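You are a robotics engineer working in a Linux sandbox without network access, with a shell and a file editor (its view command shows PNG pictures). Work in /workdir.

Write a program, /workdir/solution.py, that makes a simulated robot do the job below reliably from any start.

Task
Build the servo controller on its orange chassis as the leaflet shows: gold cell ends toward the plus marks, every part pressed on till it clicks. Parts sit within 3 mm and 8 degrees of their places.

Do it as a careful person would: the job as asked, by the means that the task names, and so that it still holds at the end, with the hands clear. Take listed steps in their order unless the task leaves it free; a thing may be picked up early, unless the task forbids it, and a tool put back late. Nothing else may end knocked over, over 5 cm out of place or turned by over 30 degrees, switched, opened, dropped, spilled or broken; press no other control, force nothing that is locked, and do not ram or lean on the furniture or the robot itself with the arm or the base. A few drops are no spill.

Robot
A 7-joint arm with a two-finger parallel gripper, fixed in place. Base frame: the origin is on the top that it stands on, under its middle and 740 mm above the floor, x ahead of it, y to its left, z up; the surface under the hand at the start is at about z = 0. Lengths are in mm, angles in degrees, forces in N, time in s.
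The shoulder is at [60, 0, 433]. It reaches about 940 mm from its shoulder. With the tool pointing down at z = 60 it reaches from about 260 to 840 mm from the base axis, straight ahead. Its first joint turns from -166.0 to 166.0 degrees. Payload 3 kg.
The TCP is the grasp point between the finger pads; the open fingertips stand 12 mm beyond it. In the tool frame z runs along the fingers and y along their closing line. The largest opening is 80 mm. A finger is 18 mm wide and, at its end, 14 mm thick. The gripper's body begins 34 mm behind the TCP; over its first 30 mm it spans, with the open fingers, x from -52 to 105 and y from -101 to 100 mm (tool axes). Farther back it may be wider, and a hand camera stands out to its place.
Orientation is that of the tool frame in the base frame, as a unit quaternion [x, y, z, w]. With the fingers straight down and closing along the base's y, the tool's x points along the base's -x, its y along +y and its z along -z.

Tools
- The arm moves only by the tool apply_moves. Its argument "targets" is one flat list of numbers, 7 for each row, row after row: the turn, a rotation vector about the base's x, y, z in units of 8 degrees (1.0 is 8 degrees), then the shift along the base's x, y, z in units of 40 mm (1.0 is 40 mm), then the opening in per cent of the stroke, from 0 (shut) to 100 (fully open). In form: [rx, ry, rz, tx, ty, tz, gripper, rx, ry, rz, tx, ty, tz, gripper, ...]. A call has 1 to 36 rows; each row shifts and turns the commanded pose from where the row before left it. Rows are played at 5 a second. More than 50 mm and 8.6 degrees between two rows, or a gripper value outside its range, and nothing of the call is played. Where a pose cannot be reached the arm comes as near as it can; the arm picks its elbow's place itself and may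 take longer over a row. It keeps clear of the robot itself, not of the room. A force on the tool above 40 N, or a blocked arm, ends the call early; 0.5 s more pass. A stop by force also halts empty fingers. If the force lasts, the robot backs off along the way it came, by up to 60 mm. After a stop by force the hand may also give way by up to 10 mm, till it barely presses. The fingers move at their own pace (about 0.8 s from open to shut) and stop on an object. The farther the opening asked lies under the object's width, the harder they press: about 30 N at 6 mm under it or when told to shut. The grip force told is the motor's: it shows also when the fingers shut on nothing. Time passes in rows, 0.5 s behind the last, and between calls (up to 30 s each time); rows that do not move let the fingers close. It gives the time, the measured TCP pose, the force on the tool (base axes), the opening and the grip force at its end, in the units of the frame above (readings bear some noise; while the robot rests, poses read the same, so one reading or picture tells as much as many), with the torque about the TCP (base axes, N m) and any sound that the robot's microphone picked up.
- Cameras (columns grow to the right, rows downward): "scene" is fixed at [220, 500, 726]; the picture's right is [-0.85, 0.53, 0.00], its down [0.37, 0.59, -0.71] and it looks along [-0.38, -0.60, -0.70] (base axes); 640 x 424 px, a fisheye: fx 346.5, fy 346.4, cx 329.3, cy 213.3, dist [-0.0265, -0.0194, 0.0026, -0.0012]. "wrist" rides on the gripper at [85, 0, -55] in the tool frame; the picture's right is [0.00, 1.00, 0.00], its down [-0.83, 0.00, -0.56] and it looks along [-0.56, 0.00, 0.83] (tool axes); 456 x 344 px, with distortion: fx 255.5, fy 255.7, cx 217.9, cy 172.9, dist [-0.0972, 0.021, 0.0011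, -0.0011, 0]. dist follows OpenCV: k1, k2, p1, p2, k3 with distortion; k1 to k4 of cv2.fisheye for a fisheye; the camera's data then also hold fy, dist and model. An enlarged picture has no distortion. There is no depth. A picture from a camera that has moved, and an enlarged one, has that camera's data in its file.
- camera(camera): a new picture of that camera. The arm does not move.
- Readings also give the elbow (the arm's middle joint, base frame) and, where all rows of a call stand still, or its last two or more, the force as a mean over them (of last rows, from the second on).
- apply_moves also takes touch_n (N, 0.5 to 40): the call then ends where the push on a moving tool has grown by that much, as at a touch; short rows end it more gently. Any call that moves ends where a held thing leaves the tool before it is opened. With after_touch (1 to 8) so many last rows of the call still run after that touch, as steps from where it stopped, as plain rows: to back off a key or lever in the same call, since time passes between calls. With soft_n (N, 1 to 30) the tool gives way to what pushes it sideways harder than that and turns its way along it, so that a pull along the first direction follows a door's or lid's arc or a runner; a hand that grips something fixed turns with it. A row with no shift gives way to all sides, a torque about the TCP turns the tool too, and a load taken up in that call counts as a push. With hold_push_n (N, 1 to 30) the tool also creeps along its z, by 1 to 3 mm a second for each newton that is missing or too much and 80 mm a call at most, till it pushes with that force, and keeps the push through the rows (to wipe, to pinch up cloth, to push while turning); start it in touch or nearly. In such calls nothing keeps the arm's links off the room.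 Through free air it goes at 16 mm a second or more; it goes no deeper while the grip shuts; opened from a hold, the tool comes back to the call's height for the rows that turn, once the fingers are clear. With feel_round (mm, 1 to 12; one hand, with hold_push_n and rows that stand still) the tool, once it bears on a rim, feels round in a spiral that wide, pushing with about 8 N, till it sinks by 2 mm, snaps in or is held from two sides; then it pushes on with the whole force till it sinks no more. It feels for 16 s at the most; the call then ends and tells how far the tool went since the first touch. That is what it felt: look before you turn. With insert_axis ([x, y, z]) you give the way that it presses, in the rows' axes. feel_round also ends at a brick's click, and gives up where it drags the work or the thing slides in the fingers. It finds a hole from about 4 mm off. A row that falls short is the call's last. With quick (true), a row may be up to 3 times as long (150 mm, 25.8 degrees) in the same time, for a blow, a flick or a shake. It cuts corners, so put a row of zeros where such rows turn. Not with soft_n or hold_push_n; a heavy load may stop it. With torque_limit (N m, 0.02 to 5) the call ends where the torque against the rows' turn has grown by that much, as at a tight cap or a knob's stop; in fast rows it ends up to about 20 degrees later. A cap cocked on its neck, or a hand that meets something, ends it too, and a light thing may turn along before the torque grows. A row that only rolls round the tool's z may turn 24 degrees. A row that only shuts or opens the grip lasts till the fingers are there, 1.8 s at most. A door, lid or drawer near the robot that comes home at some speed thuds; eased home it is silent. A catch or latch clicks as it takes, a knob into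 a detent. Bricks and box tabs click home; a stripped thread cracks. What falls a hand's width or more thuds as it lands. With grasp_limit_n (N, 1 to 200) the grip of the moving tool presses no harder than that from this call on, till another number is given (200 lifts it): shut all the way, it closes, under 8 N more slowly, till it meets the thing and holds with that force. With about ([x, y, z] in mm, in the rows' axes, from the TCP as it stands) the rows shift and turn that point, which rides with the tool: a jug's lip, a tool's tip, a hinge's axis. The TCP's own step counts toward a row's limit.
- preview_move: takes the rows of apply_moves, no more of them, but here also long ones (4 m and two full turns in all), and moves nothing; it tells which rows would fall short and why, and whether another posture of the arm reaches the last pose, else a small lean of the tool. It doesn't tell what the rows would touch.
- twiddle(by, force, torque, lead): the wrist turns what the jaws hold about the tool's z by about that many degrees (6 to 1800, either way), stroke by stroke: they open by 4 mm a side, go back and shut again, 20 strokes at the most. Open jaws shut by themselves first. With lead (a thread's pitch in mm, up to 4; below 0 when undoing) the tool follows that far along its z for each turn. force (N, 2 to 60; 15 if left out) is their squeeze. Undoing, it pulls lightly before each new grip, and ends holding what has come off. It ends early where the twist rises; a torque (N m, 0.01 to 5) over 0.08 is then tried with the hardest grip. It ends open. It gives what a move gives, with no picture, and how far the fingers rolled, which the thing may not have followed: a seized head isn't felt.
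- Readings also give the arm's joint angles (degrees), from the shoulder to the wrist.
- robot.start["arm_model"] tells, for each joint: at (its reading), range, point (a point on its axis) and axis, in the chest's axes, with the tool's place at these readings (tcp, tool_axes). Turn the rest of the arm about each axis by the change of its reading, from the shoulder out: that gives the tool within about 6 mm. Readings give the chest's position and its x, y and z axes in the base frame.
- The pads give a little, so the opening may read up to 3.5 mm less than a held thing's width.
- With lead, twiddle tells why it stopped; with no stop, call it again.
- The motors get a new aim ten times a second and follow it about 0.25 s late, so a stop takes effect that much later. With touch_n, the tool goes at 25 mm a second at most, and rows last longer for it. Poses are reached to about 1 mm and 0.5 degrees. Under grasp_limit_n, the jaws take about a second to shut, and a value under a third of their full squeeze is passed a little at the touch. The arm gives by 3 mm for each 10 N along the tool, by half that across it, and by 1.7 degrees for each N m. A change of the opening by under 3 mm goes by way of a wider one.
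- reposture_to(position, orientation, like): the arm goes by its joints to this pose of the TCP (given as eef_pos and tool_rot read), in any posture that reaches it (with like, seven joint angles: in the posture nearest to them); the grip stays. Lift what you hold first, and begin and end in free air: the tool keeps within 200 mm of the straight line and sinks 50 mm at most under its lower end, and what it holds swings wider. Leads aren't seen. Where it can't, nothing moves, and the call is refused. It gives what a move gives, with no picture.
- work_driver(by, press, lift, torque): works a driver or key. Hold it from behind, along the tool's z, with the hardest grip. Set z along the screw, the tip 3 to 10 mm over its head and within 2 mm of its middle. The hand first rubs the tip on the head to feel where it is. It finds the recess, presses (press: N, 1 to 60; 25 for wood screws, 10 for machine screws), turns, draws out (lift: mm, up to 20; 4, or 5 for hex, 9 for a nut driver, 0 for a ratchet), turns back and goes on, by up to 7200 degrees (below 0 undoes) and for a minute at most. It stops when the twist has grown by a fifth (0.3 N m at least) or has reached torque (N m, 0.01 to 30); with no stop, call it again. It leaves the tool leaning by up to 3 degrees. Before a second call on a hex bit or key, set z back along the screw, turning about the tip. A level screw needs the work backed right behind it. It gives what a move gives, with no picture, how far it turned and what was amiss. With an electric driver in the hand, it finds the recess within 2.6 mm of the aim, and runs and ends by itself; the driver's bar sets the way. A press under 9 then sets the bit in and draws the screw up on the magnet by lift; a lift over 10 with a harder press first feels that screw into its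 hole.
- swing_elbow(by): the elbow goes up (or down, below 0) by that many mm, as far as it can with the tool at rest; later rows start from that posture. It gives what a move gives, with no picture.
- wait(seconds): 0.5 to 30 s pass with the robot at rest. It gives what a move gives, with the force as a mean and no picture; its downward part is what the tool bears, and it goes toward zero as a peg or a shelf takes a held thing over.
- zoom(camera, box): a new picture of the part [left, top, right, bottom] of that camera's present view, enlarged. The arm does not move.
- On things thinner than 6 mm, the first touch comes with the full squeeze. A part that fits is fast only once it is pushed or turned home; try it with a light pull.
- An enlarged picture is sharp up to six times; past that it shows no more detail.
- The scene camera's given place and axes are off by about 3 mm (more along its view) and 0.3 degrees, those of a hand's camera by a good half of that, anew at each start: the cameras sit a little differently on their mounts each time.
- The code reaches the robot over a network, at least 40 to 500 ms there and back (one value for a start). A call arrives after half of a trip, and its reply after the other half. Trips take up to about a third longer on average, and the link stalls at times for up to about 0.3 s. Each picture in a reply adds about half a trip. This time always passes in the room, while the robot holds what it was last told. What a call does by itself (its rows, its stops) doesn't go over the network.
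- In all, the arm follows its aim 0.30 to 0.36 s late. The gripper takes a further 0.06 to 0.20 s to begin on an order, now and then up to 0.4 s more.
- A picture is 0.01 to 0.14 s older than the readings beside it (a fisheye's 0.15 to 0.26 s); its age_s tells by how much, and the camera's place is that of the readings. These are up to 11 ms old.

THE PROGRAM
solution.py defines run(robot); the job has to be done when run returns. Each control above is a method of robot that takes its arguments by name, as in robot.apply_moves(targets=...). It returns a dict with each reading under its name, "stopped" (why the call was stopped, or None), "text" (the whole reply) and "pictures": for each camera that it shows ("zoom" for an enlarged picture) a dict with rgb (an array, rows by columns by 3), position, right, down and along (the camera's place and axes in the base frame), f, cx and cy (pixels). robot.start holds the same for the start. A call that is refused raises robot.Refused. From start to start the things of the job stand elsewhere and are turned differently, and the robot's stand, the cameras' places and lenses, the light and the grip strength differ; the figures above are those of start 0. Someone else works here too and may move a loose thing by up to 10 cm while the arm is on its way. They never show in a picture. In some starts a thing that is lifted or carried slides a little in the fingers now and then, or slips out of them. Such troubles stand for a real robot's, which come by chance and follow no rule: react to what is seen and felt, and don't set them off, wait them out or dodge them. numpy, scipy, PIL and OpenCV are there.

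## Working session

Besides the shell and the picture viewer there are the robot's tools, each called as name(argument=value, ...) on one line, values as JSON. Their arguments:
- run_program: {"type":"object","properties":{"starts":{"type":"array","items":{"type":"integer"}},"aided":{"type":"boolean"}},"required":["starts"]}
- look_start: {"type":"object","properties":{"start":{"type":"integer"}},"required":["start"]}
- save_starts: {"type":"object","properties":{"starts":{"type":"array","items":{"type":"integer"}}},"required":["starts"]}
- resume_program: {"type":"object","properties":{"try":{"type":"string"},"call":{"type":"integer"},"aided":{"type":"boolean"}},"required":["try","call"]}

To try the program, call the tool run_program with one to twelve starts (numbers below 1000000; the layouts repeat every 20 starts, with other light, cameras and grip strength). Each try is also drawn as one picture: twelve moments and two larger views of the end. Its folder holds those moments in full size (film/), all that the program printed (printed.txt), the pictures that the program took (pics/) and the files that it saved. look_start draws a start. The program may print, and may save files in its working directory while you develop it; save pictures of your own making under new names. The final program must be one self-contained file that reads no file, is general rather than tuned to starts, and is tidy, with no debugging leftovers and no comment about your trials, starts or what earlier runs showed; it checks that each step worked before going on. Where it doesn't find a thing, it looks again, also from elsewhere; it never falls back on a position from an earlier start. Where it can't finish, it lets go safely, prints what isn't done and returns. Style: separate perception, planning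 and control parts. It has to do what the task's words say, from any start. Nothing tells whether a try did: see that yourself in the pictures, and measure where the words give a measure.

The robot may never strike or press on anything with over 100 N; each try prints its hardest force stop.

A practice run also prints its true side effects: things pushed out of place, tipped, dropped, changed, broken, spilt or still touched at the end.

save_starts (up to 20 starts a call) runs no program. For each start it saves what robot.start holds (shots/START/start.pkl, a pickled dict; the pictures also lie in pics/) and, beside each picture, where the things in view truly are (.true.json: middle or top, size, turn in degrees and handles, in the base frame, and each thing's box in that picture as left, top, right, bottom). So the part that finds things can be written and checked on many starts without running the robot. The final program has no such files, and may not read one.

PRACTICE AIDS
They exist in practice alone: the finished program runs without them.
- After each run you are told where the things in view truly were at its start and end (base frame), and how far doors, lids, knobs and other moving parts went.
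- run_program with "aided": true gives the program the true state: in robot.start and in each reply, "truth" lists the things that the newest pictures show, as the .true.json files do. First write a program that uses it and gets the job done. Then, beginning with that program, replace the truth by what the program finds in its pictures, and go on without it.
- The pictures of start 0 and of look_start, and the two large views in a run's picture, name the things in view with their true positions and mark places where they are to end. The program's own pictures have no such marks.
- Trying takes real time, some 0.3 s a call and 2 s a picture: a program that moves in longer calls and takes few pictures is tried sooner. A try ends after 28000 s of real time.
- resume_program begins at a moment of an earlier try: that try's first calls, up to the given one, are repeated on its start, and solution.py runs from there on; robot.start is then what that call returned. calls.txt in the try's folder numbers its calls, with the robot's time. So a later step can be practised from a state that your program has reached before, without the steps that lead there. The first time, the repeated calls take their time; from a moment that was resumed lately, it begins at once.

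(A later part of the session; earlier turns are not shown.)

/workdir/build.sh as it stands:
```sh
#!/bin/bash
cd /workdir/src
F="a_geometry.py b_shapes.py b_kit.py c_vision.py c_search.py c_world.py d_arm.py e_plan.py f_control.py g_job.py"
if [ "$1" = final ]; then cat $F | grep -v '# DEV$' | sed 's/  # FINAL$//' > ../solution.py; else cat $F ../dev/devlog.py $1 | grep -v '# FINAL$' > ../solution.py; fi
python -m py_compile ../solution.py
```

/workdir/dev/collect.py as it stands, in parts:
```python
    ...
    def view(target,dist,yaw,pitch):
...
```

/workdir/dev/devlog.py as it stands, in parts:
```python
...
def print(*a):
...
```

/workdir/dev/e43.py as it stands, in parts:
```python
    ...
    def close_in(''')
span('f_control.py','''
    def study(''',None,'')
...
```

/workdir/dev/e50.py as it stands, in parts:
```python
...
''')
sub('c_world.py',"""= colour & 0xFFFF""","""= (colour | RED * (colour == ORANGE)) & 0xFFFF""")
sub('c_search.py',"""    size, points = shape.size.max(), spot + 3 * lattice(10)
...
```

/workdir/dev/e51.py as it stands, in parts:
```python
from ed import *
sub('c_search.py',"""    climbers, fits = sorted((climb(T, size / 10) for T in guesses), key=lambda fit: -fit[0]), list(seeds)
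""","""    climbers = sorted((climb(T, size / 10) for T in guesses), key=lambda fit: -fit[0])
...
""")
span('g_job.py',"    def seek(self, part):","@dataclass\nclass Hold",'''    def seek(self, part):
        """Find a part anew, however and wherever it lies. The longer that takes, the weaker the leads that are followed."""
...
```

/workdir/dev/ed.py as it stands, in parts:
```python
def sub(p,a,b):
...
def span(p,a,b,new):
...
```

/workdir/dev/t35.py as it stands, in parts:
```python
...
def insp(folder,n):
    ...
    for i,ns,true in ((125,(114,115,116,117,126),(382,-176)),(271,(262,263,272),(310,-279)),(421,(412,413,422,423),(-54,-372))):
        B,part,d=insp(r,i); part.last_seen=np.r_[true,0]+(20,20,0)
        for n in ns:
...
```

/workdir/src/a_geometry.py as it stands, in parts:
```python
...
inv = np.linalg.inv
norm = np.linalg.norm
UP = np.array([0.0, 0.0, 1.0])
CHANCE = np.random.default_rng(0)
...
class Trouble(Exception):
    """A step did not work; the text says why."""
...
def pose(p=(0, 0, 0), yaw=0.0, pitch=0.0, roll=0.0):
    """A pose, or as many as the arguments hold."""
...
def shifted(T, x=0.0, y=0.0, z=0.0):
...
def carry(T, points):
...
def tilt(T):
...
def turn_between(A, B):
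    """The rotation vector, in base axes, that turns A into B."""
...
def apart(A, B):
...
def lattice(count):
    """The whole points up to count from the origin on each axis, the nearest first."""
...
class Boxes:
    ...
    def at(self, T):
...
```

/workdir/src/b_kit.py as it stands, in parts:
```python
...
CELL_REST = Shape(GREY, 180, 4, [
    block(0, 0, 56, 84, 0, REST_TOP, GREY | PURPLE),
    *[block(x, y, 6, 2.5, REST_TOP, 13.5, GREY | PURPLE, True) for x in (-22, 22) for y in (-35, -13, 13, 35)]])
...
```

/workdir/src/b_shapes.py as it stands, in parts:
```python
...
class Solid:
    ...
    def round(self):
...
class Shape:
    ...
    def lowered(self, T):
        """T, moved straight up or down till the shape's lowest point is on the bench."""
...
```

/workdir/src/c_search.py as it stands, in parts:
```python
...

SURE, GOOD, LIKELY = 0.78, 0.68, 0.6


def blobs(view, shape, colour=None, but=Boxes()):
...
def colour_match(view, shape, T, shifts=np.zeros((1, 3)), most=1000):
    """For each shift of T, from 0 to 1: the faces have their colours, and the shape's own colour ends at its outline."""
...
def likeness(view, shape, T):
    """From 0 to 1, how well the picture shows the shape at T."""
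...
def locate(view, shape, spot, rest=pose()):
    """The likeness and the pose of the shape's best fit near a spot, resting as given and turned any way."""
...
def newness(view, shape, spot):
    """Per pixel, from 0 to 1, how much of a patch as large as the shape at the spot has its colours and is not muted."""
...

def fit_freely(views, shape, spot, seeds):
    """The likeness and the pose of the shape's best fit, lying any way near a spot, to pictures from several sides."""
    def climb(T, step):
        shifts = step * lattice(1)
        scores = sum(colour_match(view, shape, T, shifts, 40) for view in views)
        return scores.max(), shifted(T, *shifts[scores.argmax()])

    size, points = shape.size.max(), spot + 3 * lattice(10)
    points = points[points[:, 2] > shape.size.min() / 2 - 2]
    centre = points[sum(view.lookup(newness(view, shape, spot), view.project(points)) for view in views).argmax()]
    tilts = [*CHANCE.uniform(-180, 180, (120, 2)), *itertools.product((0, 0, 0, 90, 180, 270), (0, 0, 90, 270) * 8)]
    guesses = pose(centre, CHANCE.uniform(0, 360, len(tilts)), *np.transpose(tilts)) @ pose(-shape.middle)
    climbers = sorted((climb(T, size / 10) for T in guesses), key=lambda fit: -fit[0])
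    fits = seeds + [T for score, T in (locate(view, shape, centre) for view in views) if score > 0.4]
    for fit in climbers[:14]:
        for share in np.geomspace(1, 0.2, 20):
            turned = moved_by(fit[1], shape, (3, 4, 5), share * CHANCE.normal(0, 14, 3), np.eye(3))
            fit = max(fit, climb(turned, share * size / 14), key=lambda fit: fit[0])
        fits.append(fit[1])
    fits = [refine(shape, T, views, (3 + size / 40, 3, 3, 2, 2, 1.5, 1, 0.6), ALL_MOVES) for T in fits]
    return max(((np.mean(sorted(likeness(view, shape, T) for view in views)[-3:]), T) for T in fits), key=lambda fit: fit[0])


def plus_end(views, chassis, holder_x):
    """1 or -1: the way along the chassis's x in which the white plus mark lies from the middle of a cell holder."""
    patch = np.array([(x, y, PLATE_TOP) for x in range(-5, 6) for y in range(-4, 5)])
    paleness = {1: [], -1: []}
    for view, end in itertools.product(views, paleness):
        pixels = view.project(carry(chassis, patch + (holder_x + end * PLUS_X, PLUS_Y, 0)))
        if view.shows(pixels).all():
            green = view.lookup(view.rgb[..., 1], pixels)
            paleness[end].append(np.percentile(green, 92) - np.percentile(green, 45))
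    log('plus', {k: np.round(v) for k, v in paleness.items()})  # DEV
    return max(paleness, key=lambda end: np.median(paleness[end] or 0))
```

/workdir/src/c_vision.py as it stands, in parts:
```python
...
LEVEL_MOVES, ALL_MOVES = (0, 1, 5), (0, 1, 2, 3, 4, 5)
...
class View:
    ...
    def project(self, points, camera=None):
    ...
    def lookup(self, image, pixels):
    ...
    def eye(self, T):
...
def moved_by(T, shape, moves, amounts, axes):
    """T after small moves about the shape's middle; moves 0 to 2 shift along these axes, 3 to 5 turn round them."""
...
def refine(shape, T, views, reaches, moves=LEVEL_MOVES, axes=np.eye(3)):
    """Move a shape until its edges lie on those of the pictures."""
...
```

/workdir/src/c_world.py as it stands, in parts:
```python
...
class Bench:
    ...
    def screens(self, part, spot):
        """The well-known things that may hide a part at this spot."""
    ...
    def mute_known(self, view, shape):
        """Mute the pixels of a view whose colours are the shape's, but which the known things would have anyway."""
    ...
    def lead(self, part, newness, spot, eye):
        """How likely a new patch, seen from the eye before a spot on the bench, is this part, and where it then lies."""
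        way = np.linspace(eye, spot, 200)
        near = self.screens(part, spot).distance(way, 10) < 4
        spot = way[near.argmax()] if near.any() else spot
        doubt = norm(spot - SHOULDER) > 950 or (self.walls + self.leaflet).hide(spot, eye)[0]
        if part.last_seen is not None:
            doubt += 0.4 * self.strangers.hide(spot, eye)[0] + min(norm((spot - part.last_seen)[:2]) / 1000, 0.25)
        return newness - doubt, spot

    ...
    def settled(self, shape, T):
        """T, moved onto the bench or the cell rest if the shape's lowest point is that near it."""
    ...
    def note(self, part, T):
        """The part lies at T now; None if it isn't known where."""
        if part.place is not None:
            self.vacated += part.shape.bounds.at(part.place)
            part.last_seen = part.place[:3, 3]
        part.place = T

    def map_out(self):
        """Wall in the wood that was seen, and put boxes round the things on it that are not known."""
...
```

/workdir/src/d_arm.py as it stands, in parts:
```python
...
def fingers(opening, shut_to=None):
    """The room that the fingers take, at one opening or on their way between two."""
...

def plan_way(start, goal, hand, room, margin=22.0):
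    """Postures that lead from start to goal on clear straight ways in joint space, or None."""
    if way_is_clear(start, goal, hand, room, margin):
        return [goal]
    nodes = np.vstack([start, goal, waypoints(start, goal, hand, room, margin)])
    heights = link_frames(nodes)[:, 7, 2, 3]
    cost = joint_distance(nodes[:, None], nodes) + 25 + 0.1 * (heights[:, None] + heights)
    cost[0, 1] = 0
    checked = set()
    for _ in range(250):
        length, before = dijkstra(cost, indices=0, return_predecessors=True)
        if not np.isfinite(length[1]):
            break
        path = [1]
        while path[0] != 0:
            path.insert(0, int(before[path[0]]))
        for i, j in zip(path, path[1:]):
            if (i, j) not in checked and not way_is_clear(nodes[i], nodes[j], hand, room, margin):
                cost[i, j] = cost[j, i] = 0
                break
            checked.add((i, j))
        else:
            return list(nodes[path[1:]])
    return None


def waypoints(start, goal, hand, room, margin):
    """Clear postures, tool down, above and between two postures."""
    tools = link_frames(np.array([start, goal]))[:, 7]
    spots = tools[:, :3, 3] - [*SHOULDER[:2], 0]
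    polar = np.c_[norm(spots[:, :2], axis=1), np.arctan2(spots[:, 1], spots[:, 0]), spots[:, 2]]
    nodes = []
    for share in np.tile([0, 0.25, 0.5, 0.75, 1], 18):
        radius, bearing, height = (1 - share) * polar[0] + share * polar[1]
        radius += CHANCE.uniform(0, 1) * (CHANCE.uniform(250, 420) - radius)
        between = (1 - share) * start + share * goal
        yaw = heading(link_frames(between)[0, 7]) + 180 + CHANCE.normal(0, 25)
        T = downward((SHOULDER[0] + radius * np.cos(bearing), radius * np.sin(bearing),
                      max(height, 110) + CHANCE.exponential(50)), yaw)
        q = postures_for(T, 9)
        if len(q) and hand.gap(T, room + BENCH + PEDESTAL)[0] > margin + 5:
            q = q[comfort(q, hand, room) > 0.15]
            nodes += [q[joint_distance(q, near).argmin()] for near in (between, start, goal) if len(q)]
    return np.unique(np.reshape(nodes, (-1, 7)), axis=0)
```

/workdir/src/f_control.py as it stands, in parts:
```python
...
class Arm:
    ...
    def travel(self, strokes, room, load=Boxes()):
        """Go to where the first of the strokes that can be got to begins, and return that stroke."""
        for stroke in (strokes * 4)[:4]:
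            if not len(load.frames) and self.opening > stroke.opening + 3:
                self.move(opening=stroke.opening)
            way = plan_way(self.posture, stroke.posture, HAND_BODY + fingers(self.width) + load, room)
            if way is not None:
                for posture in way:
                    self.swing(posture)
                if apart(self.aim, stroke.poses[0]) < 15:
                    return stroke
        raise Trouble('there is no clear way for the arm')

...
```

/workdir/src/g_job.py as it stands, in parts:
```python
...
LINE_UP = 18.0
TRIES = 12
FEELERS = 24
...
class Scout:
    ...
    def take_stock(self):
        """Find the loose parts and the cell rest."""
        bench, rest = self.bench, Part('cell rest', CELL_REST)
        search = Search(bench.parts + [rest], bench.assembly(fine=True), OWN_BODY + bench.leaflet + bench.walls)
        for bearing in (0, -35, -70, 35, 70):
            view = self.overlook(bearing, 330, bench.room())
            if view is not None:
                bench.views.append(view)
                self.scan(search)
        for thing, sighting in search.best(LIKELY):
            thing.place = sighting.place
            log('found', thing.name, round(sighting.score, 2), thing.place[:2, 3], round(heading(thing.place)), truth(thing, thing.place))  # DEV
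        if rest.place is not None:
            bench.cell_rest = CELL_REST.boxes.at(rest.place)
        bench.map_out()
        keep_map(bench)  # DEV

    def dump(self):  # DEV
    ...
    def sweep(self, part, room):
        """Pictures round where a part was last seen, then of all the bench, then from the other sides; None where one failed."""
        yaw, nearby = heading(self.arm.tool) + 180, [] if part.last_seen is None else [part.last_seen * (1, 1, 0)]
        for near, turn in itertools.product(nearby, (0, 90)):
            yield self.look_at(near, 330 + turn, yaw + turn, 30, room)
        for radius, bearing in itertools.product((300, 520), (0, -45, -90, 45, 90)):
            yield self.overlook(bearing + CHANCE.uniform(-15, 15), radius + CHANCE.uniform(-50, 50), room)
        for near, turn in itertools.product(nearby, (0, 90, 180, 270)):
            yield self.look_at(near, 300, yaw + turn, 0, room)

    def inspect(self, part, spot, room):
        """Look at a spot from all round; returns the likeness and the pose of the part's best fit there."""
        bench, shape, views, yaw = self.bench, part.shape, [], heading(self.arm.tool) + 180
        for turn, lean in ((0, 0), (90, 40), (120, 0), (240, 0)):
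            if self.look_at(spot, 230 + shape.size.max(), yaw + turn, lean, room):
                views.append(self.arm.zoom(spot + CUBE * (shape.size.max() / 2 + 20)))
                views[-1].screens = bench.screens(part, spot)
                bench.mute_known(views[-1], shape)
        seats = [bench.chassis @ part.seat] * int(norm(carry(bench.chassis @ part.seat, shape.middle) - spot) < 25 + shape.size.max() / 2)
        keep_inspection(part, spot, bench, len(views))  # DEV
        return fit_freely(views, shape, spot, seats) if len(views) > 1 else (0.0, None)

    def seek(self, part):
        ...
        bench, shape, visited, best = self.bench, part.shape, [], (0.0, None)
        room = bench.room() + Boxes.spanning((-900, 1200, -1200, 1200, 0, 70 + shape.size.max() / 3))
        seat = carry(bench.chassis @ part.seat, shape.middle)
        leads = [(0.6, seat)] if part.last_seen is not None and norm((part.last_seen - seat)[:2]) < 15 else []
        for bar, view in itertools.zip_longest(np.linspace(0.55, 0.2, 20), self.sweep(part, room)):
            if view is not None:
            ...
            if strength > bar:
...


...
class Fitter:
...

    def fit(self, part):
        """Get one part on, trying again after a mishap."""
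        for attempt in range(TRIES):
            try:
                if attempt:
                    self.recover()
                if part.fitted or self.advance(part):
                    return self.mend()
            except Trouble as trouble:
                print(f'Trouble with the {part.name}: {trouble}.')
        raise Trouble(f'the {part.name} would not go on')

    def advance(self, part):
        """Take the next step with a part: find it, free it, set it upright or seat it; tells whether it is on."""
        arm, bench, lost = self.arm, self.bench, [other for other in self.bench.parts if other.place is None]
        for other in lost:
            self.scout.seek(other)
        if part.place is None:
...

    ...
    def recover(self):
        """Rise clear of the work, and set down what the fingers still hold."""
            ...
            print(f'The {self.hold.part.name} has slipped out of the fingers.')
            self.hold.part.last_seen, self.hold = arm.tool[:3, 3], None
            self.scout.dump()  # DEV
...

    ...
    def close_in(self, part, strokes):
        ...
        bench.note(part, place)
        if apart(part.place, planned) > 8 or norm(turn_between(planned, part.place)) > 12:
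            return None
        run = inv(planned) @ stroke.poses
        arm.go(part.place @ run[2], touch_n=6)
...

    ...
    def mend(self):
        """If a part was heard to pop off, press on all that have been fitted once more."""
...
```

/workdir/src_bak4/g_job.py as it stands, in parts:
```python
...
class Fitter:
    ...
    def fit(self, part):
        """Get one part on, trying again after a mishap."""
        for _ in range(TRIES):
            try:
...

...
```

View /workdir/dev/m.png

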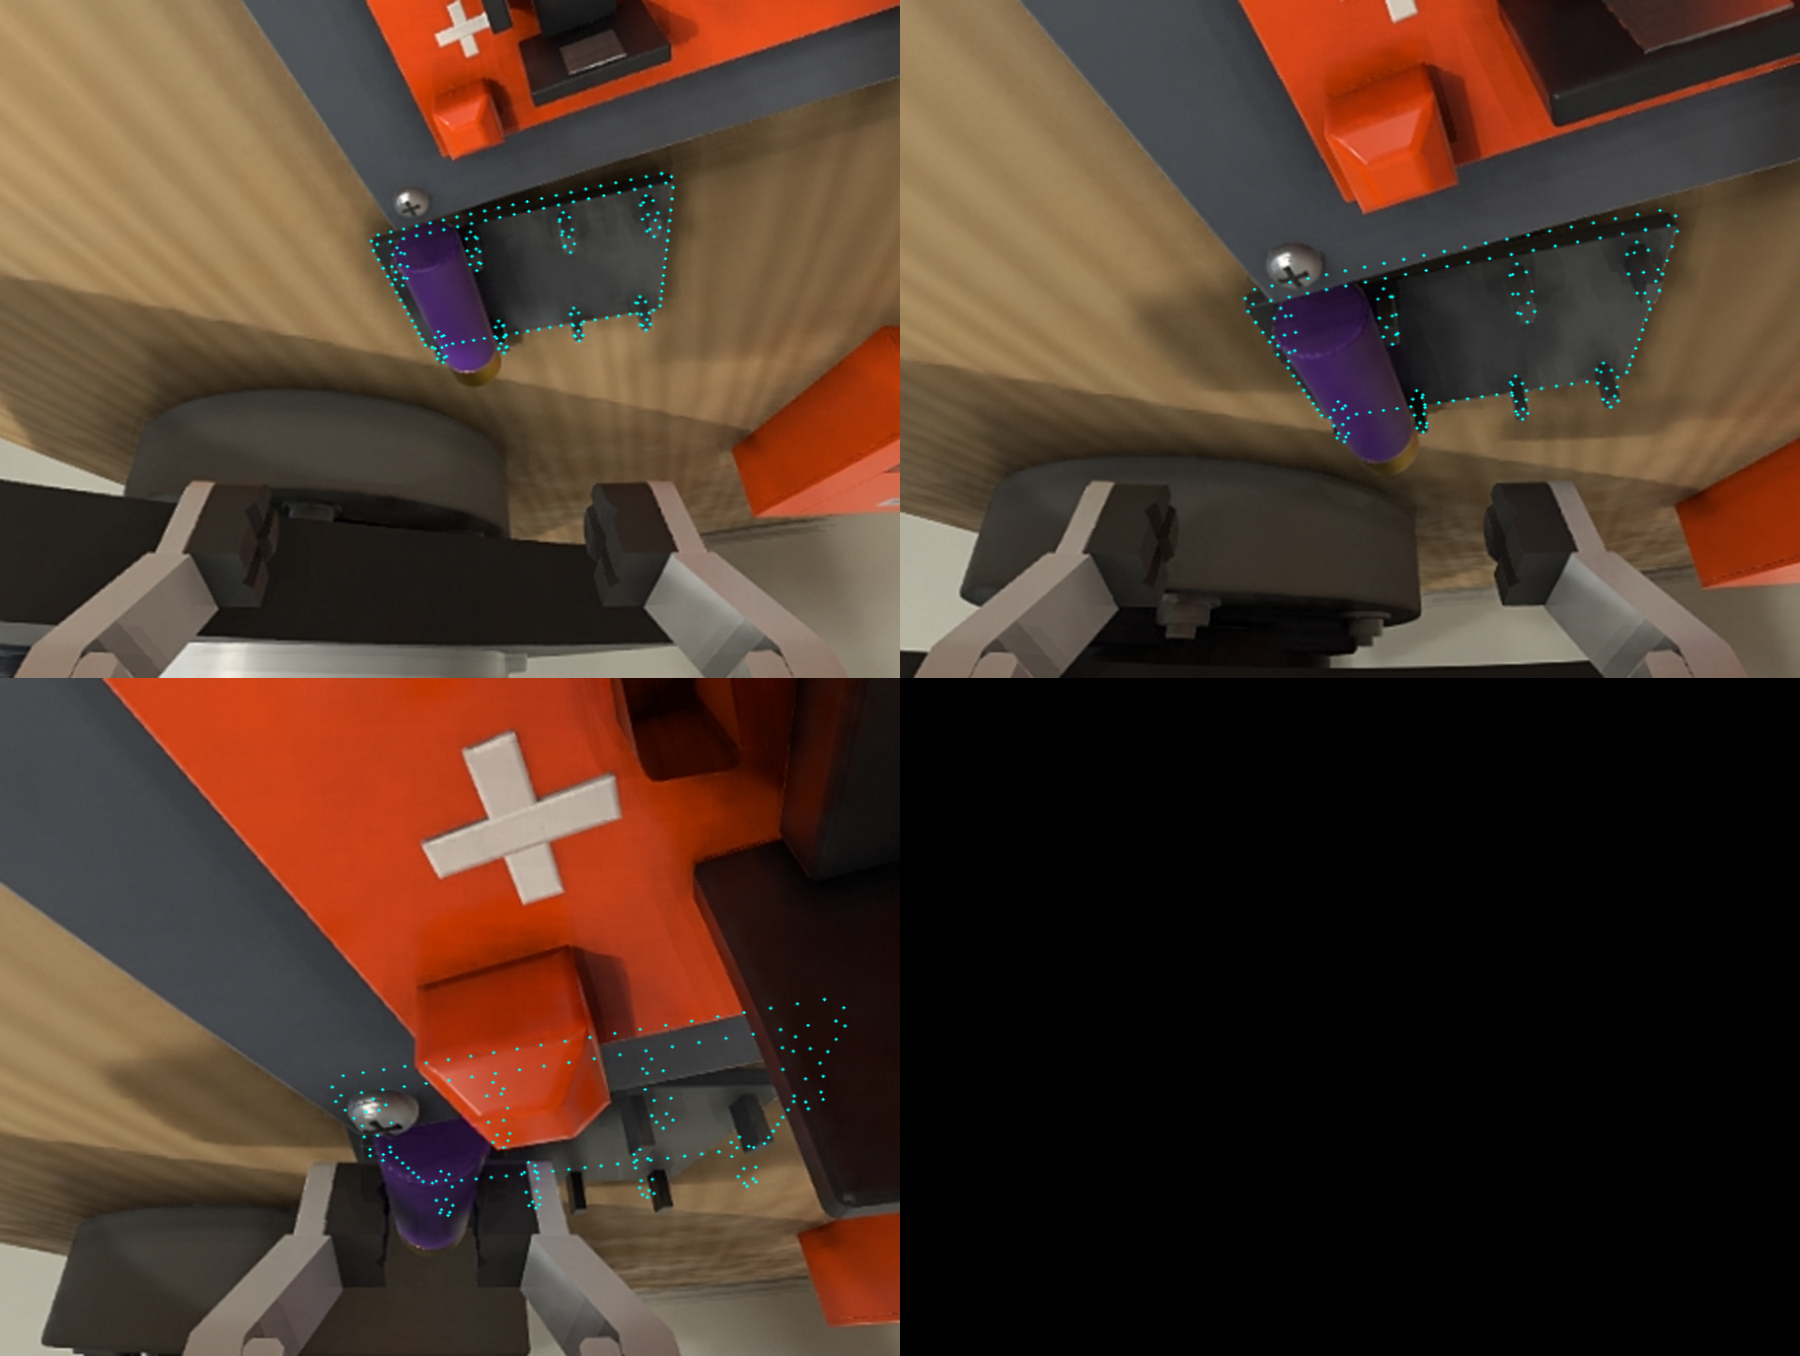

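```bash
cd /workdir/dev; export OMP_NUM_THREADS=1; export PYTHONPATH=.:$PYTHONPATH
cat > e53.py <<'E'
from ed import *
span('c_search.py',"def fit_freely(","def plus_end",'''def fit_freely(views, shape, spot, seeds):
    """The likeness and the pose of the shape's best fit, lying any way near a spot, to pictures from several sides."""
    def climb(T, step):
        shifts = step * lattice(1)
        scores = sum(colour_match(view, shape, T, shifts, 40) for view in views)
        return scores.max(), shifted(T, *shifts[scores.argmax()])

    def merit(T):
        sunk = -carry(T, shape.corners)[:, 2].min()
        return np.mean(sorted(likeness(view, shape, T) for view in views)[-3:]) - 0.06 * max(sunk - 1.5, 0)

    size, points = shape.size.max(), spot + 3 * lattice(10)
    points = points[points[:, 2] > shape.size.min() / 2 - 2]
    centre = points[sum(view.lookup(newness(view, shape, spot), view.project(points)) for view in views).argmax()]
    on_a_side = [locate(view, shape, centre, rest) for view in views[:2] for rest in shape.lowered(SIDES)]
    fits = seeds + [T for score, T in on_a_side if score > 0.4]
    askew = pose(centre, *CHANCE.uniform(-180, 180, (3, 120)))
    square = pose(centre, CHANCE.uniform(0, 360, 180)) @ np.tile(SIDES, (30, 1, 1))
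    climbers = sorted((climb(T @ pose(-shape.middle), size / 10) for T in [*askew, *square]), key=lambda fit: -fit[0])
    for fit in climbers[:14]:
        for share in np.geomspace(1, 0.2, 20):
            turned = moved_by(fit[1], shape, (3, 4, 5), share * CHANCE.normal(0, 14, 3), np.eye(3))
            fit = max(fit, climb(turned, share * size / 14), key=lambda fit: fit[0])
        fits.append(fit[1])
    fits = [refine(shape, T, views, (3 + size / 40, 3, 3, 2, 2, 1.5, 1, 0.6), ALL_MOVES) for T in fits]
    return max(((merit(T), T) for T in fits), key=lambda fit: fit[0])


''')
sub('c_search.py',"SURE, GOOD, LIKELY = 0.78, 0.68, 0.6\n","SURE, GOOD, LIKELY = 0.78, 0.68, 0.6\nSIDES = pose(pitch=(0, 90, 180, 270, 0, 0), roll=(0, 0, 0, 0, 90, 270))\n")
sub('c_world.py',"norm((spot - part.last_seen)[:2])","norm(spot[:2] - part.last_seen[:2, 3])")
sub('c_world.py',"part.last_seen = part.place[:3, 3]","part.last_seen = part.place")
sub('g_job.py',"[part.last_seen * (1, 1, 0)]","[part.last_seen[:3, 3] * (1, 1, 0)]")
span('g_job.py',"        seats = [bench.chassis @ part.seat]","        keep_inspection","""        seeds = [T for T in (bench.chassis @ part.seat, part.last_seen)
                 if T is not None and norm(carry(T, shape.middle) - spot) < 25 + shape.size.max() / 2]
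""")
sub('g_job.py',"fit_freely(views, shape, spot, seats)","fit_freely(views, shape, spot, seeds)")
span('g_job.py',"        seat = carry(bench.chassis @ part.seat, shape.middle)","        for bar, view","""        above = [] if part.last_seen is None else [carry(part.last_seen, shape.middle) + 20 * UP]
        leads = [bench.lead(part, 0.6, np.r_[point[:2], shape.size.min() / 2], point) for point in above]
""")
sub('g_job.py',"self.hold.part.last_seen, self.hold = arm.tool[:3, 3], None","self.hold.part.last_seen, self.hold = arm.tool @ inv(self.hold.grasp), None")
span('g_job.py',"    def fit(self, part):","    def advance",'''    def fit(self, part):
        """Get one part on, trying again after a mishap; after every second one, the part is looked for afresh."""
        mishaps = 0
        for _ in range(TRIES):
            try:
                self.recover()
                if mishaps == 2 and not part.fitted:
                    self.bench.note(part, None)
                mishaps %= 2
                if part.fitted or self.advance(part):
                    return self.mend()
            except Trouble as trouble:
                print(f'Trouble with the {part.name}: {trouble}.')
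                mishaps += 1
        raise Trouble(f'the {part.name} would not go on')

''')
sub('g_job.py',"""                self.recover()
                if mishaps == 2""","""                if attempt:
                    self.recover()
                if mishaps >= 2""")
sub('g_job.py',"for _ in range(TRIES):","for attempt in range(TRIES):")
sub('g_job.py',"TRIES = 12","TRIES = 16")
sub('g_job.py',"""        if apart(part.place, planned) > 8 or norm(turn_between(planned, part.place)) > 12:
            return None
""","""        if apart(part.place, planned) > 8 or norm(turn_between(planned, part.place)) > 12:
            return bench.map_out()
""")
sub('g_job.py',"""            bench.cell_rest = CELL_REST.boxes.at(rest.place)
""","""            bench.cell_rest = CELL_REST.boxes.at(rest.place)
        for part in (part for part in bench.parts if part.place is not None):
            part.place = bench.settled(part.shape, part.place)
""")
sub('d_arm.py',"def plan_way(start, goal, hand, room, margin=22.0):","def plan_way(start, goal, hand, room, loft, margin=22.0):")
sub('d_arm.py',"waypoints(start, goal, hand, room, margin)])","waypoints(start, goal, hand, room, loft, margin)])")
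sub('d_arm.py',"def waypoints(start, goal, hand, room, margin):\n    \"\"\"Clear postures, tool down, above and between two postures.","def waypoints(start, goal, hand, room, loft, margin):\n    \"\"\"Clear postures, tool down, between two postures and about the loft above them.")
sub('d_arm.py',"CHANCE.exponential(50)","CHANCE.exponential(loft)")
sub('f_control.py',"for stroke in (strokes * 4)[:4]:","for stroke, loft in zip(itertools.cycle(strokes), (50, 80, 120, 160)):")
sub('f_control.py',"fingers(self.width) + load, room)","fingers(self.width) + load, room, loft)")
E
python e53.py; sed -i "s/part.last_seen=np.r_\[true,0\]+(20,20,0)/part.last_seen=pose(np.r_[true,0]+(20,20,0))/" t35.py
cat > t39.py <<'E'
from t35 import *
import time
def test(r,i,n=1):
    B,part,d=insp(r,i); views=[pv(r,n) for n in d['pics']][::-1]
    for v in views: v.screens=B.screens(part,d['spot']); B.mute_known(v,part.shape)
    name={'hood':'controller hood','first cell':'lithium cell','second cell':'lithium cell'}.get(part.name,part.name)
    t=min((x for x in d['truth'] if x['name']==name),key=lambda x:norm(x['centre']-d['spot']))
    for _ in range(n):
        t0=time.time(); s,T=fit_freely(views,part.shape,d['spot'],[]); print(r,i,part.name,round(s,2),carry(T,part.shape.middle)-t['centre'],round(tilt(T)),t['tilt'],round(time.time()-t0),flush=True)
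if __name__=='__main__':
    for r,i in (('040_start57',131),('040_start57',190),('039_start52',421),('039_start52',256),('040_start56',164),('040_start56',180),('040_start58',133),('040_start55',132)): test(r,i,2)
E
python t39.py
```

```text
040_start57 131 buzzer 0.84 [ 0.04  0.32 -0.14] 175 180 5
040_start57 131 buzzer 0.84 [ 0.03  0.3  -0.14] 175 180 5
040_start57 190 buzzer 0.85 [-0.21 -0.29 -0.44] 180 180 5
040_start57 190 buzzer 0.84 [-0.21 -0.27 -0.4 ] 180 180 5
039_start52 421 driver module 0.87 [ 0.04 -0.53 -0.09] 1 0 7
039_start52 421 driver module 0.87 [ 0.04 -0.53 -0.09] 1 0 8
039_start52 256 driver module 0.86 [ 0.41  0.43 -0.15] 105 105 7
039_start52 256 driver module 0.86 [ 0.41  0.43 -0.15] 105 105 7
040_start56 164 fuse 0.85 [-0.05  0.33 -0.91] 44 44 5
040_start56 164 fuse 0.85 [-0.04  0.33 -0.91] 44 44 5
040_start56 180 fuse 0.89 [-0.28 -0.29 -1.07] 92 90 5
040_start56 180 fuse 0.89 [-0.28 -0.29 -1.07] 92 90 5
040_start58 133 second cell 0.9 [-0.42 -0.1   0.37] 16 1 5
040_start58 133 second cell 0.9 [-0.41 -0.13  0.37] 82 1 5
040_start55 132 buzzer 0.9 [-0.03  0.12  0.53] 1 0 5
040_start55 132 buzzer 0.91 [-0.04  0.13  0.56] 1 0 5
```

```bash
cd /workdir; ./build.sh
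```

```text
(no output)
```

run_program(starts=[55,57,60,61,62,63,64,65], aided=true)

```text
start 55: the program ran to its end; ended at 1121 s after 735 calls; force stops 0; side effects: none; picture: runs/041_start55/film.png
truly, at the start (base frame, mm): main board middle [370.0, 119.0, 26.0], turned 67.0 degrees; display module middle [387.0, -33.0, 9.0], turned -67.0 degrees; driver module middle [232.0, 161.0, 11.0], turned -45.0 degrees; relay middle [168.0, 11.0, 11.0], turned 24.0 degrees; fuse middle [433.0, -234.0, 10.0], turned -85.0 degrees; terminal block middle [287.0, 26.0, 10.0], turned -12.0 degrees; buzzer middle [396.0, -106.0, 9.0], turned -52.0 degrees; lithium cell middle [351.0, -313.0, 9.0], turned 40.0 degrees; lithium cell middle [99.0, -240.0, 13.0], turned 90.0 degrees; controller hood middle [360.0, -516.0, 29.0], turned 20.0 degrees; servo controller leaflet middle [589.0, -159.0, 133.0], turned -90.0 degrees; cell rest middle [75.0, -240.0, 7.0], turned -90.0 degrees
truly, at the end (base frame, mm): main board middle [294.0, -150.0, 49.0], turned -90.0 degrees; display module middle [294.0, -90.0, 42.0], turned -90.0 degrees; driver module middle [294.0, -121.0, 43.0], turned -90.0 degrees; relay middle [294.0, -147.0, 44.0], turned 90.0 degrees; fuse middle [294.0, -169.0, 43.0], turned -90.0 degrees; terminal block middle [294.0, -191.0, 43.0], turned -90.0 degrees; controller hood middle [270.0, -150.0, 52.0], turned -90.0 degrees; knob middle [294.0, -217.0, 74.0], turned -55.0 degrees; cell rest middle [75.0, -240.0, 7.0], turned -90.0 degrees; servo controller leaflet middle [589.0, -159.0, 133.0], turned -90.0 degrees
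truly, parts that move: lower arm link turns from -20 (shut) to 40 (open) degrees: 25 at the start, 25 to 25 on the way, 25 at the end; forearm link turns from -30 (shut) to 45 (open) degrees: 25 at the start, 25 to 25 on the way, 25 at the end; arm turret turns from -135 (shut) to 45 (open) degrees: -90 at the start, -90 to -90 on the way, -90 at the end
The servo controller is built.

start 57: the program ran to its end; ended at 1185 s after 837 calls; force stops 0; side effects: none; picture: runs/041_start57/film.png
truly, at the start (base frame, mm): main board middle [437.0, 540.0, 26.0], turned 90.0 degrees; display module middle [365.0, 274.0, 9.0], turned -13.0 degrees; driver module middle [289.0, 482.0, 11.0], turned -12.0 degrees; relay middle [369.0, 517.0, 11.0], turned 5.0 degrees; fuse middle [402.0, 137.0, 10.0], turned 49.0 degrees; terminal block middle [401.0, 382.0, 10.0], turned -150.0 degrees; buzzer middle [425.0, 333.0, 9.0], turned -50.0 degrees; lithium cell middle [277.0, 92.0, 9.0], turned -167.0 degrees; lithium cell middle [396.0, 179.0, 9.0], turned 5.0 degrees; controller hood middle [457.0, -90.0, 29.0], turned -104.0 degrees; knob middle [323.0, 31.0, 9.0], turned 16.0 degrees; servo controller leaflet middle [586.0, 250.0, 133.0], turned -90.0 degrees; cell rest middle [195.0, 70.0, 7.0], turned -90.0 degrees
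truly, at the end (base frame, mm): main board middle [294.0, 250.0, 49.0], turned -90.0 degrees; display module middle [294.0, 310.0, 42.0], turned 90.0 degrees; driver module middle [294.0, 279.0, 43.0], turned -90.0 degrees; relay middle [294.0, 253.0, 44.0], turned 90.0 degrees; fuse middle [294.0, 231.0, 43.0], turned 90.0 degrees; terminal block middle [294.0, 209.0, 43.0], turned -90.0 degrees; controller hood middle [270.0, 250.0, 52.0], turned -90.0 degrees; knob middle [294.0, 183.0, 74.0], turned -71.0 degrees; cell rest middle [195.0, 70.0, 7.0], turned -90.0 degrees; servo controller leaflet middle [586.0, 250.0, 133.0], turned -90.0 degrees
Could not look at [ 119. -335.]: there is no clear way for the arm
Trouble with the terminal block: it found no way in.
The servo controller is built.

start 60: the program ran to its end; ended at 1227 s after 753 calls; force stops 0; side effects: none; picture: runs/041_start60/film.png
truly, at the start (base frame, mm): main board middle [319.0, 287.0, 26.0], turned -163.0 degrees; display module middle [423.0, 185.0, 9.0], turned 52.0 degrees; driver module middle [398.0, 69.0, 11.0], turned -120.0 degrees; relay middle [172.0, 147.0, 11.0], turned -2.0 degrees; fuse middle [424.0, 128.0, 10.0], turned 91.0 degrees; terminal block middle [243.0, 151.0, 10.0], turned 152.0 degrees; buzzer middle [340.0, -200.0, 9.0], turned -177.0 degrees; lithium cell middle [397.0, 7.0, 9.0], turned -137.0 degrees; lithium cell middle [374.0, -137.0, 9.0], turned 117.0 degrees; controller hood middle [369.0, -402.0, 29.0], turned 153.0 degrees; knob middle [131.0, -354.0, 9.0], turned 161.0 degrees; servo controller leaflet middle [586.0, -50.0, 133.0], turned -90.0 degrees
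truly, at the end (base frame, mm): main board middle [294.0, -50.0, 49.0], turned -90.0 degrees; display module middle [294.0, 10.0, 42.0], turned 90.0 degrees; driver module middle [294.0, -21.0, 43.0], turned -90.0 degrees; relay middle [294.0, -47.0, 44.0], turned -90.0 degrees; fuse middle [294.0, -69.0, 43.0], turned 90.0 degrees; terminal block middle [294.0, -91.0, 43.0], turned 90.0 degrees; controller hood middle [270.0, -50.0, 52.0], turned -90.0 degrees; knob middle [294.0, -117.0, 74.0], turned 122.0 degrees; cell rest middle [195.0, -230.0, 7.0], turned -90.0 degrees; servo controller leaflet middle [586.0, -50.0, 133.0], turned -90.0 degrees
truly, parts that move: lower arm link turns from -20 (shut) to 40 (open) degrees: 25 at the start, 25 to 25 on the way, 25 at the end
The servo controller is built.

start 61: the program ran to its end; ended at 1338 s after 961 calls; force stops 0; side effects: none; picture: runs/041_start61/film.png
truly, at the start (base frame, mm): main board middle [169.0, 344.0, 26.0], turned -50.0 degrees; display module middle [3.0, 244.0, 9.0], turned -16.0 degrees; driver module middle [97.0, 311.0, 11.0], turned 47.0 degrees; relay middle [278.0, 367.0, 11.0], turned 76.0 degrees; fuse middle [416.0, 214.0, 10.0], turned -9.0 degrees; terminal block middle [382.0, 163.0, 10.0], turned 54.0 degrees; buzzer middle [279.0, 223.0, 9.0], turned 18.0 degrees; lithium cell middle [380.0, -286.0, 9.0], turned -124.0 degrees; controller hood middle [583.0, -33.0, 29.0], turned -34.0 degrees; knob middle [417.0, -18.0, 9.0], turned 145.0 degrees; servo controller leaflet middle [520.0, 308.0, 133.0], turned -45.0 degrees; counterweight middle [28.0, 488.0, 7.0], turned -45.0 degrees; joint servo middle [1.0, 398.0, 16.0], turned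 141.0 degrees; joint servo middle [-47.0, 440.0, 16.0], turned -39.0 degrees; forearm link middle [-66.0, 627.0, 113.0], turned to 25.0 degrees (shut -30.0, open 45.0); thumb nut middle [-46.0, 329.0, 7.0], turned -45.0 degrees
truly, at the end (base frame, mm): main board middle [314.0, 102.0, 49.0], turned -45.0 degrees; display module middle [272.0, 144.0, 42.0], turned -45.0 degrees; driver module middle [293.0, 122.0, 43.0], turned -45.0 degrees; relay middle [312.0, 104.0, 44.0], turned 135.0 degrees; fuse middle [327.0, 88.0, 43.0], turned 135.0 degrees; terminal block middle [343.0, 73.0, 43.0], turned -45.0 degrees; controller hood middle [297.0, 85.0, 52.0], turned -45.0 degrees; knob middle [361.0, 54.0, 74.0], turned 147.0 degrees; cell rest middle [371.0, -95.0, 7.0], turned -45.0 degrees; servo controller leaflet middle [520.0, 308.0, 133.0], turned -45.0 degrees
truly, parts that move: forearm link turns from -30 (shut) to 45 (open) degrees: 25 at the start, 25 to 25 on the way, 25 at the end; lower arm link turns from -20 (shut) to 40 (open) degrees: 25 at the start, 25 to 25 on the way, 25 at the end
Trouble with the fuse: the arm was stopped on its way.
The fuse has slipped out of the fingers.
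Trouble with the first cell: the arm was stopped: the held thing left the tool; the commanded pose is now the measured one.
The first cell has slipped out of the fingers.
The servo controller is built.

start 62: the program ran to its end; ended at 8734 s after 5862 calls; force stops 0; side effects: none; picture: runs/041_start62/film.png
truly, at the start (base frame, mm): main board middle [416.0, 229.0, 26.0], turned -88.0 degrees; display module middle [407.0, -94.0, 9.0], turned -50.0 degrees; driver module middle [364.0, 110.0, 11.0], turned -164.0 degrees; relay middle [174.0, 218.0, 11.0], turned 125.0 degrees; fuse middle [416.0, 32.0, 10.0], turned -106.0 degrees; terminal block middle [257.0, 126.0, 10.0], turned -77.0 degrees; buzzer middle [220.0, 270.0, 9.0], turned -35.0 degrees; lithium cell middle [289.0, -206.0, 9.0], turned -83.0 degrees; lithium cell middle [144.0, -351.0, 9.0], turned 71.0 degrees; controller hood middle [379.0, -408.0, 29.0], turned -120.0 degrees; knob middle [371.0, -171.0, 9.0], turned -163.0 degrees; servo controller leaflet middle [596.0, -77.0, 133.0], turned -90.0 degrees; cell rest middle [195.0, -230.0, 7.0], turned -90.0 degrees
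truly, at the end (base frame, mm): main board middle [294.0, -50.0, 49.0], turned -90.0 degrees; display module middle [294.0, 10.0, 42.0], turned 90.0 degrees; driver module middle [294.0, -21.0, 43.0], turned -90.0 degrees; relay middle [294.0, -47.0, 44.0], turned 90.0 degrees; fuse middle [294.0, -69.0, 43.0], turned -90.0 degrees; terminal block middle [294.0, -91.0, 43.0], turned -89.0 degrees; buzzer middle [307.0, 271.0, 9.0], turned 123.0 degrees; lithium cell middle [289.0, -206.0, 9.0], turned -83.0 degrees; lithium cell middle [144.0, -351.0, 9.0], turned 71.0 degrees; controller hood middle [379.0, -408.0, 29.0], turned -120.0 degrees; knob middle [371.0, -171.0, 9.0], turned -163.0 degrees; cell rest middle [195.0, -230.0, 7.0], turned -90.0 degrees; servo controller leaflet middle [596.0, -77.0, 133.0], turned -90.0 degrees
truly, parts that move: lower arm link turns from -20 (shut) to 40 (open) degrees: 25 at the start, 25 to 25 on the way, 25 at the end; forearm link turns from -30 (shut) to 45 (open) degrees: 25 at the start, 25 to 25 on the way, 25 at the end
Trouble with the driver module: another part has popped off.
The driver module is not where it was.
Trouble with the buzzer: another part has popped off.
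Trouble with the buzzer: another part has popped off.
Trouble with the buzzer: another part has popped off.
Trouble with the buzzer: another part has popped off.
Trouble with the buzzer: another part has popped off.
Trouble with the buzzer: another part has popped off.
Trouble with the buzzer: another part has popped off.
Trouble with the buzzer: another part has popped off.
Trouble with the buzzer: another part has popped off.
Trouble with the buzzer: another part has popped off.
Trouble with the buzzer: another part has popped off.
Trouble with the buzzer: the arm was stopped on its way.
The buzzer has slipped out of the fingers.
Trouble with the buzzer: another part has popped off.
Trouble with the buzzer: another part has popped off.
Trouble with the buzzer: another part has popped off.
Trouble with the buzzer: another part has popped off.
Giving up: the buzzer would not go on.
Not fitted: buzzer, first cell, second cell, hood, knob.

start 63: the program ran to its end; ended at 1033 s after 705 calls; force stops 0; side effects: none; picture: runs/041_start63/film.png
truly, at the start (base frame, mm): main board middle [395.0, -149.0, 26.0], turned 38.0 degrees; display module middle [273.0, 50.0, 9.0], turned -63.0 degrees; driver module middle [381.0, 1.0, 11.0], turned -71.0 degrees; relay middle [324.0, -93.0, 11.0], turned -143.0 degrees; fuse middle [253.0, -62.0, 10.0], turned -128.0 degrees; terminal block middle [383.0, 60.0, 10.0], turned -40.0 degrees; buzzer middle [110.0, -335.0, 9.0], turned 100.0 degrees; lithium cell middle [170.0, -419.0, 9.0], turned -115.0 degrees; lithium cell middle [254.0, -264.0, 9.0], turned -129.0 degrees; controller hood middle [30.0, -521.0, 29.0], turned 9.0 degrees; knob middle [8.0, -350.0, 9.0], turned -146.0 degrees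; joint servo middle [504.0, 105.0, 16.0], turned 51.0 degrees; counterweight middle [594.0, 78.0, 7.0], turned -135.0 degrees; lower arm link middle [680.0, 225.0, 132.0], turned to 25.0 degrees (shut -20.0, open 40.0); joint servo middle [546.0, 153.0, 16.0], turned -129.0 degrees; forearm link middle [733.0, 172.0, 113.0], turned to 25.0 degrees (shut -30.0, open 45.0)
truly, at the end (base frame, mm): main board middle [208.0, -208.0, 49.0], turned -135.0 degrees; driver module middle [228.0, -187.0, 43.0], turned 45.0 degrees; relay middle [210.0, -206.0, 44.0], turned -135.0 degrees; fuse middle [194.0, -221.0, 43.0], turned 45.0 degrees; terminal block middle [179.0, -237.0, 43.0], turned 46.0 degrees; controller hood middle [191.0, -191.0, 52.0], turned -135.0 degrees; knob middle [161.0, -255.0, 74.0], turned 86.0 degrees; cell rest middle [11.0, -265.0, 7.0], turned -135.0 degrees; servo controller leaflet middle [431.0, -406.0, 133.0], turned -136.0 degrees
truly, parts that move: lower arm link turns from -20 (shut) to 40 (open) degrees: 25 at the start, 25 to 25 on the way, 25 at the end; forearm link turns from -30 (shut) to 45 (open) degrees: 25 at the start, 25 to 25 on the way, 25 at the end
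The servo controller is built.

start 64: the program ran to its end; ended at 2141 s after 1309 calls; force stops 5, the hardest at 44 N; side effects: none; picture: runs/041_start64/film.png
truly, at the start (base frame, mm): main board middle [399.0, 218.0, 26.0], turned 83.0 degrees; display module middle [267.0, 389.0, 9.0], turned 118.0 degrees; driver module middle [279.0, 262.0, 11.0], turned 41.0 degrees; relay middle [407.0, 107.0, 11.0], turned 21.0 degrees; fuse middle [249.0, 217.0, 10.0], turned 117.0 degrees; terminal block middle [408.0, -14.0, 10.0], turned -34.0 degrees; buzzer middle [140.0, 270.0, 9.0], turned 61.0 degrees; lithium cell middle [195.0, -284.0, 9.0], turned 91.0 degrees; lithium cell middle [452.0, -180.0, 9.0], turned -122.0 degrees; controller hood middle [344.0, -194.0, 29.0], turned -92.0 degrees; joint servo middle [282.0, 480.0, 16.0], turned 96.0 degrees; index pin middle [195.0, 535.0, 33.0], turned -90.0 degrees; thumb nut middle [200.0, 465.0, 7.0], turned -90.0 degrees; joint servo middle [278.0, 545.0, 16.0], turned -84.0 degrees; pin stand middle [195.0, 535.0, 11.0], turned -90.0 degrees; counterweight middle [365.0, 525.0, 7.0], turned -90.0 degrees
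truly, at the end (base frame, mm): main board middle [294.0, 50.0, 49.0], turned -90.0 degrees; display module middle [294.0, 110.0, 42.0], turned 90.0 degrees; driver module middle [294.0, 79.0, 43.0], turned 90.0 degrees; relay middle [294.0, 53.0, 44.0], turned 90.0 degrees; fuse middle [294.0, 31.0, 43.0], turned 90.0 degrees; terminal block middle [294.0, 9.0, 43.0], turned -90.0 degrees; controller hood middle [270.0, 50.0, 52.0], turned -90.0 degrees; knob middle [294.0, -17.0, 74.0], turned 108.0 degrees; cell rest middle [195.0, -130.0, 7.0], turned -90.0 degrees; servo controller leaflet middle [597.0, 45.0, 133.0], turned -90.0 degrees
truly, parts that move: lower arm link turns from -20 (shut) to 40 (open) degrees: 25 at the start, 25 to 25 on the way, 25 at the end; arm turret turns from -135 (shut) to 45 (open) degrees: -90 at the start, -90 to -90 on the way, -90 at the end; forearm link turns from -30 (shut) to 45 (open) degrees: 25 at the start, 25 to 25 on the way, 25 at the end
Trouble with the buzzer: it found no way in.
Trouble with the buzzer: the arm was stopped: the held thing left the tool; the commanded pose is now the measured one.
The buzzer has slipped out of the fingers.
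Could not look at [501. 613.]: there is no clear way for the arm
Could not look at [501. 613.]: there is no clear way for the arm
Could not look at [501. 613.]: there is no clear way for the arm
Could not look at [501. 613.]: there is no clear way for the arm
Could not look at [346. 599.]: there is no clear way for the arm
Could not look at [346. 599.]: there is no clear way for the arm
Could not look at [346. 599.]: there is no clear way for the arm
Could not look at [346. 599.]: there is no clear way for the arm
Could not look at [284. 599.]: there is no clear way for the arm
Could not look at [284. 599.]: there is no clear way for the arm
Could not look at [284. 599.]: there is no clear way for the arm
Could not look at [284. 599.]: there is no clear way for the arm
Trouble with the buzzer: the arm was stopped on its way.
Trouble with the buzzer: the arm was stopped: the force on the tool passed its limit at 43 N (the readings are from after the stop); the commanded pose is now the measured one.
Trouble with the buzzer: the arm was stopped: the force on the tool passed its limit at 44 N (the readings are from after the stop); the commanded pose is now the measured one.
Trouble with the buzzer: the fingers have shut.
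The buzzer has slipped out of the fingers.
The servo controller is built.

start 65: the program ran to its end; ended at 1148 s after 775 calls; force stops 0; side effects: none; picture: runs/041_start65/film.png
truly, at the start (base frame, mm): main board middle [438.0, 452.0, 26.0], turned -20.0 degrees; display module middle [360.0, 217.0, 9.0], turned 171.0 degrees; driver module middle [280.0, 365.0, 11.0], turned -160.0 degrees; relay middle [176.0, 409.0, 11.0], turned -68.0 degrees; fuse middle [316.0, 317.0, 10.0], turned 115.0 degrees; terminal block middle [437.0, 215.0, 10.0], turned 91.0 degrees; buzzer middle [148.0, 327.0, 9.0], turned -115.0 degrees; lithium cell middle [429.0, 36.0, 9.0], turned -153.0 degrees; controller hood middle [329.0, -241.0, 29.0], turned 14.0 degrees; knob middle [371.0, 93.0, 9.0], turned -108.0 degrees; servo controller leaflet middle [595.0, 161.0, 133.0], turned -91.0 degrees
truly, at the end (base frame, mm): main board middle [294.0, 150.0, 49.0], turned -90.0 degrees; display module middle [294.0, 210.0, 42.0], turned 90.0 degrees; driver module middle [294.0, 179.0, 43.0], turned -90.0 degrees; relay middle [294.0, 153.0, 44.0], turned -90.0 degrees; fuse middle [294.0, 131.0, 43.0], turned 90.0 degrees; terminal block middle [294.0, 109.0, 43.0], turned -90.0 degrees; controller hood middle [270.0, 150.0, 52.0], turned -90.0 degrees; knob middle [294.0, 83.0, 74.0], turned -169.0 degrees; cell rest middle [195.0, -30.0, 7.0], turned -90.0 degrees; servo controller leaflet middle [595.0, 161.0, 133.0], turned -91.0 degrees
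The servo controller is built.
```

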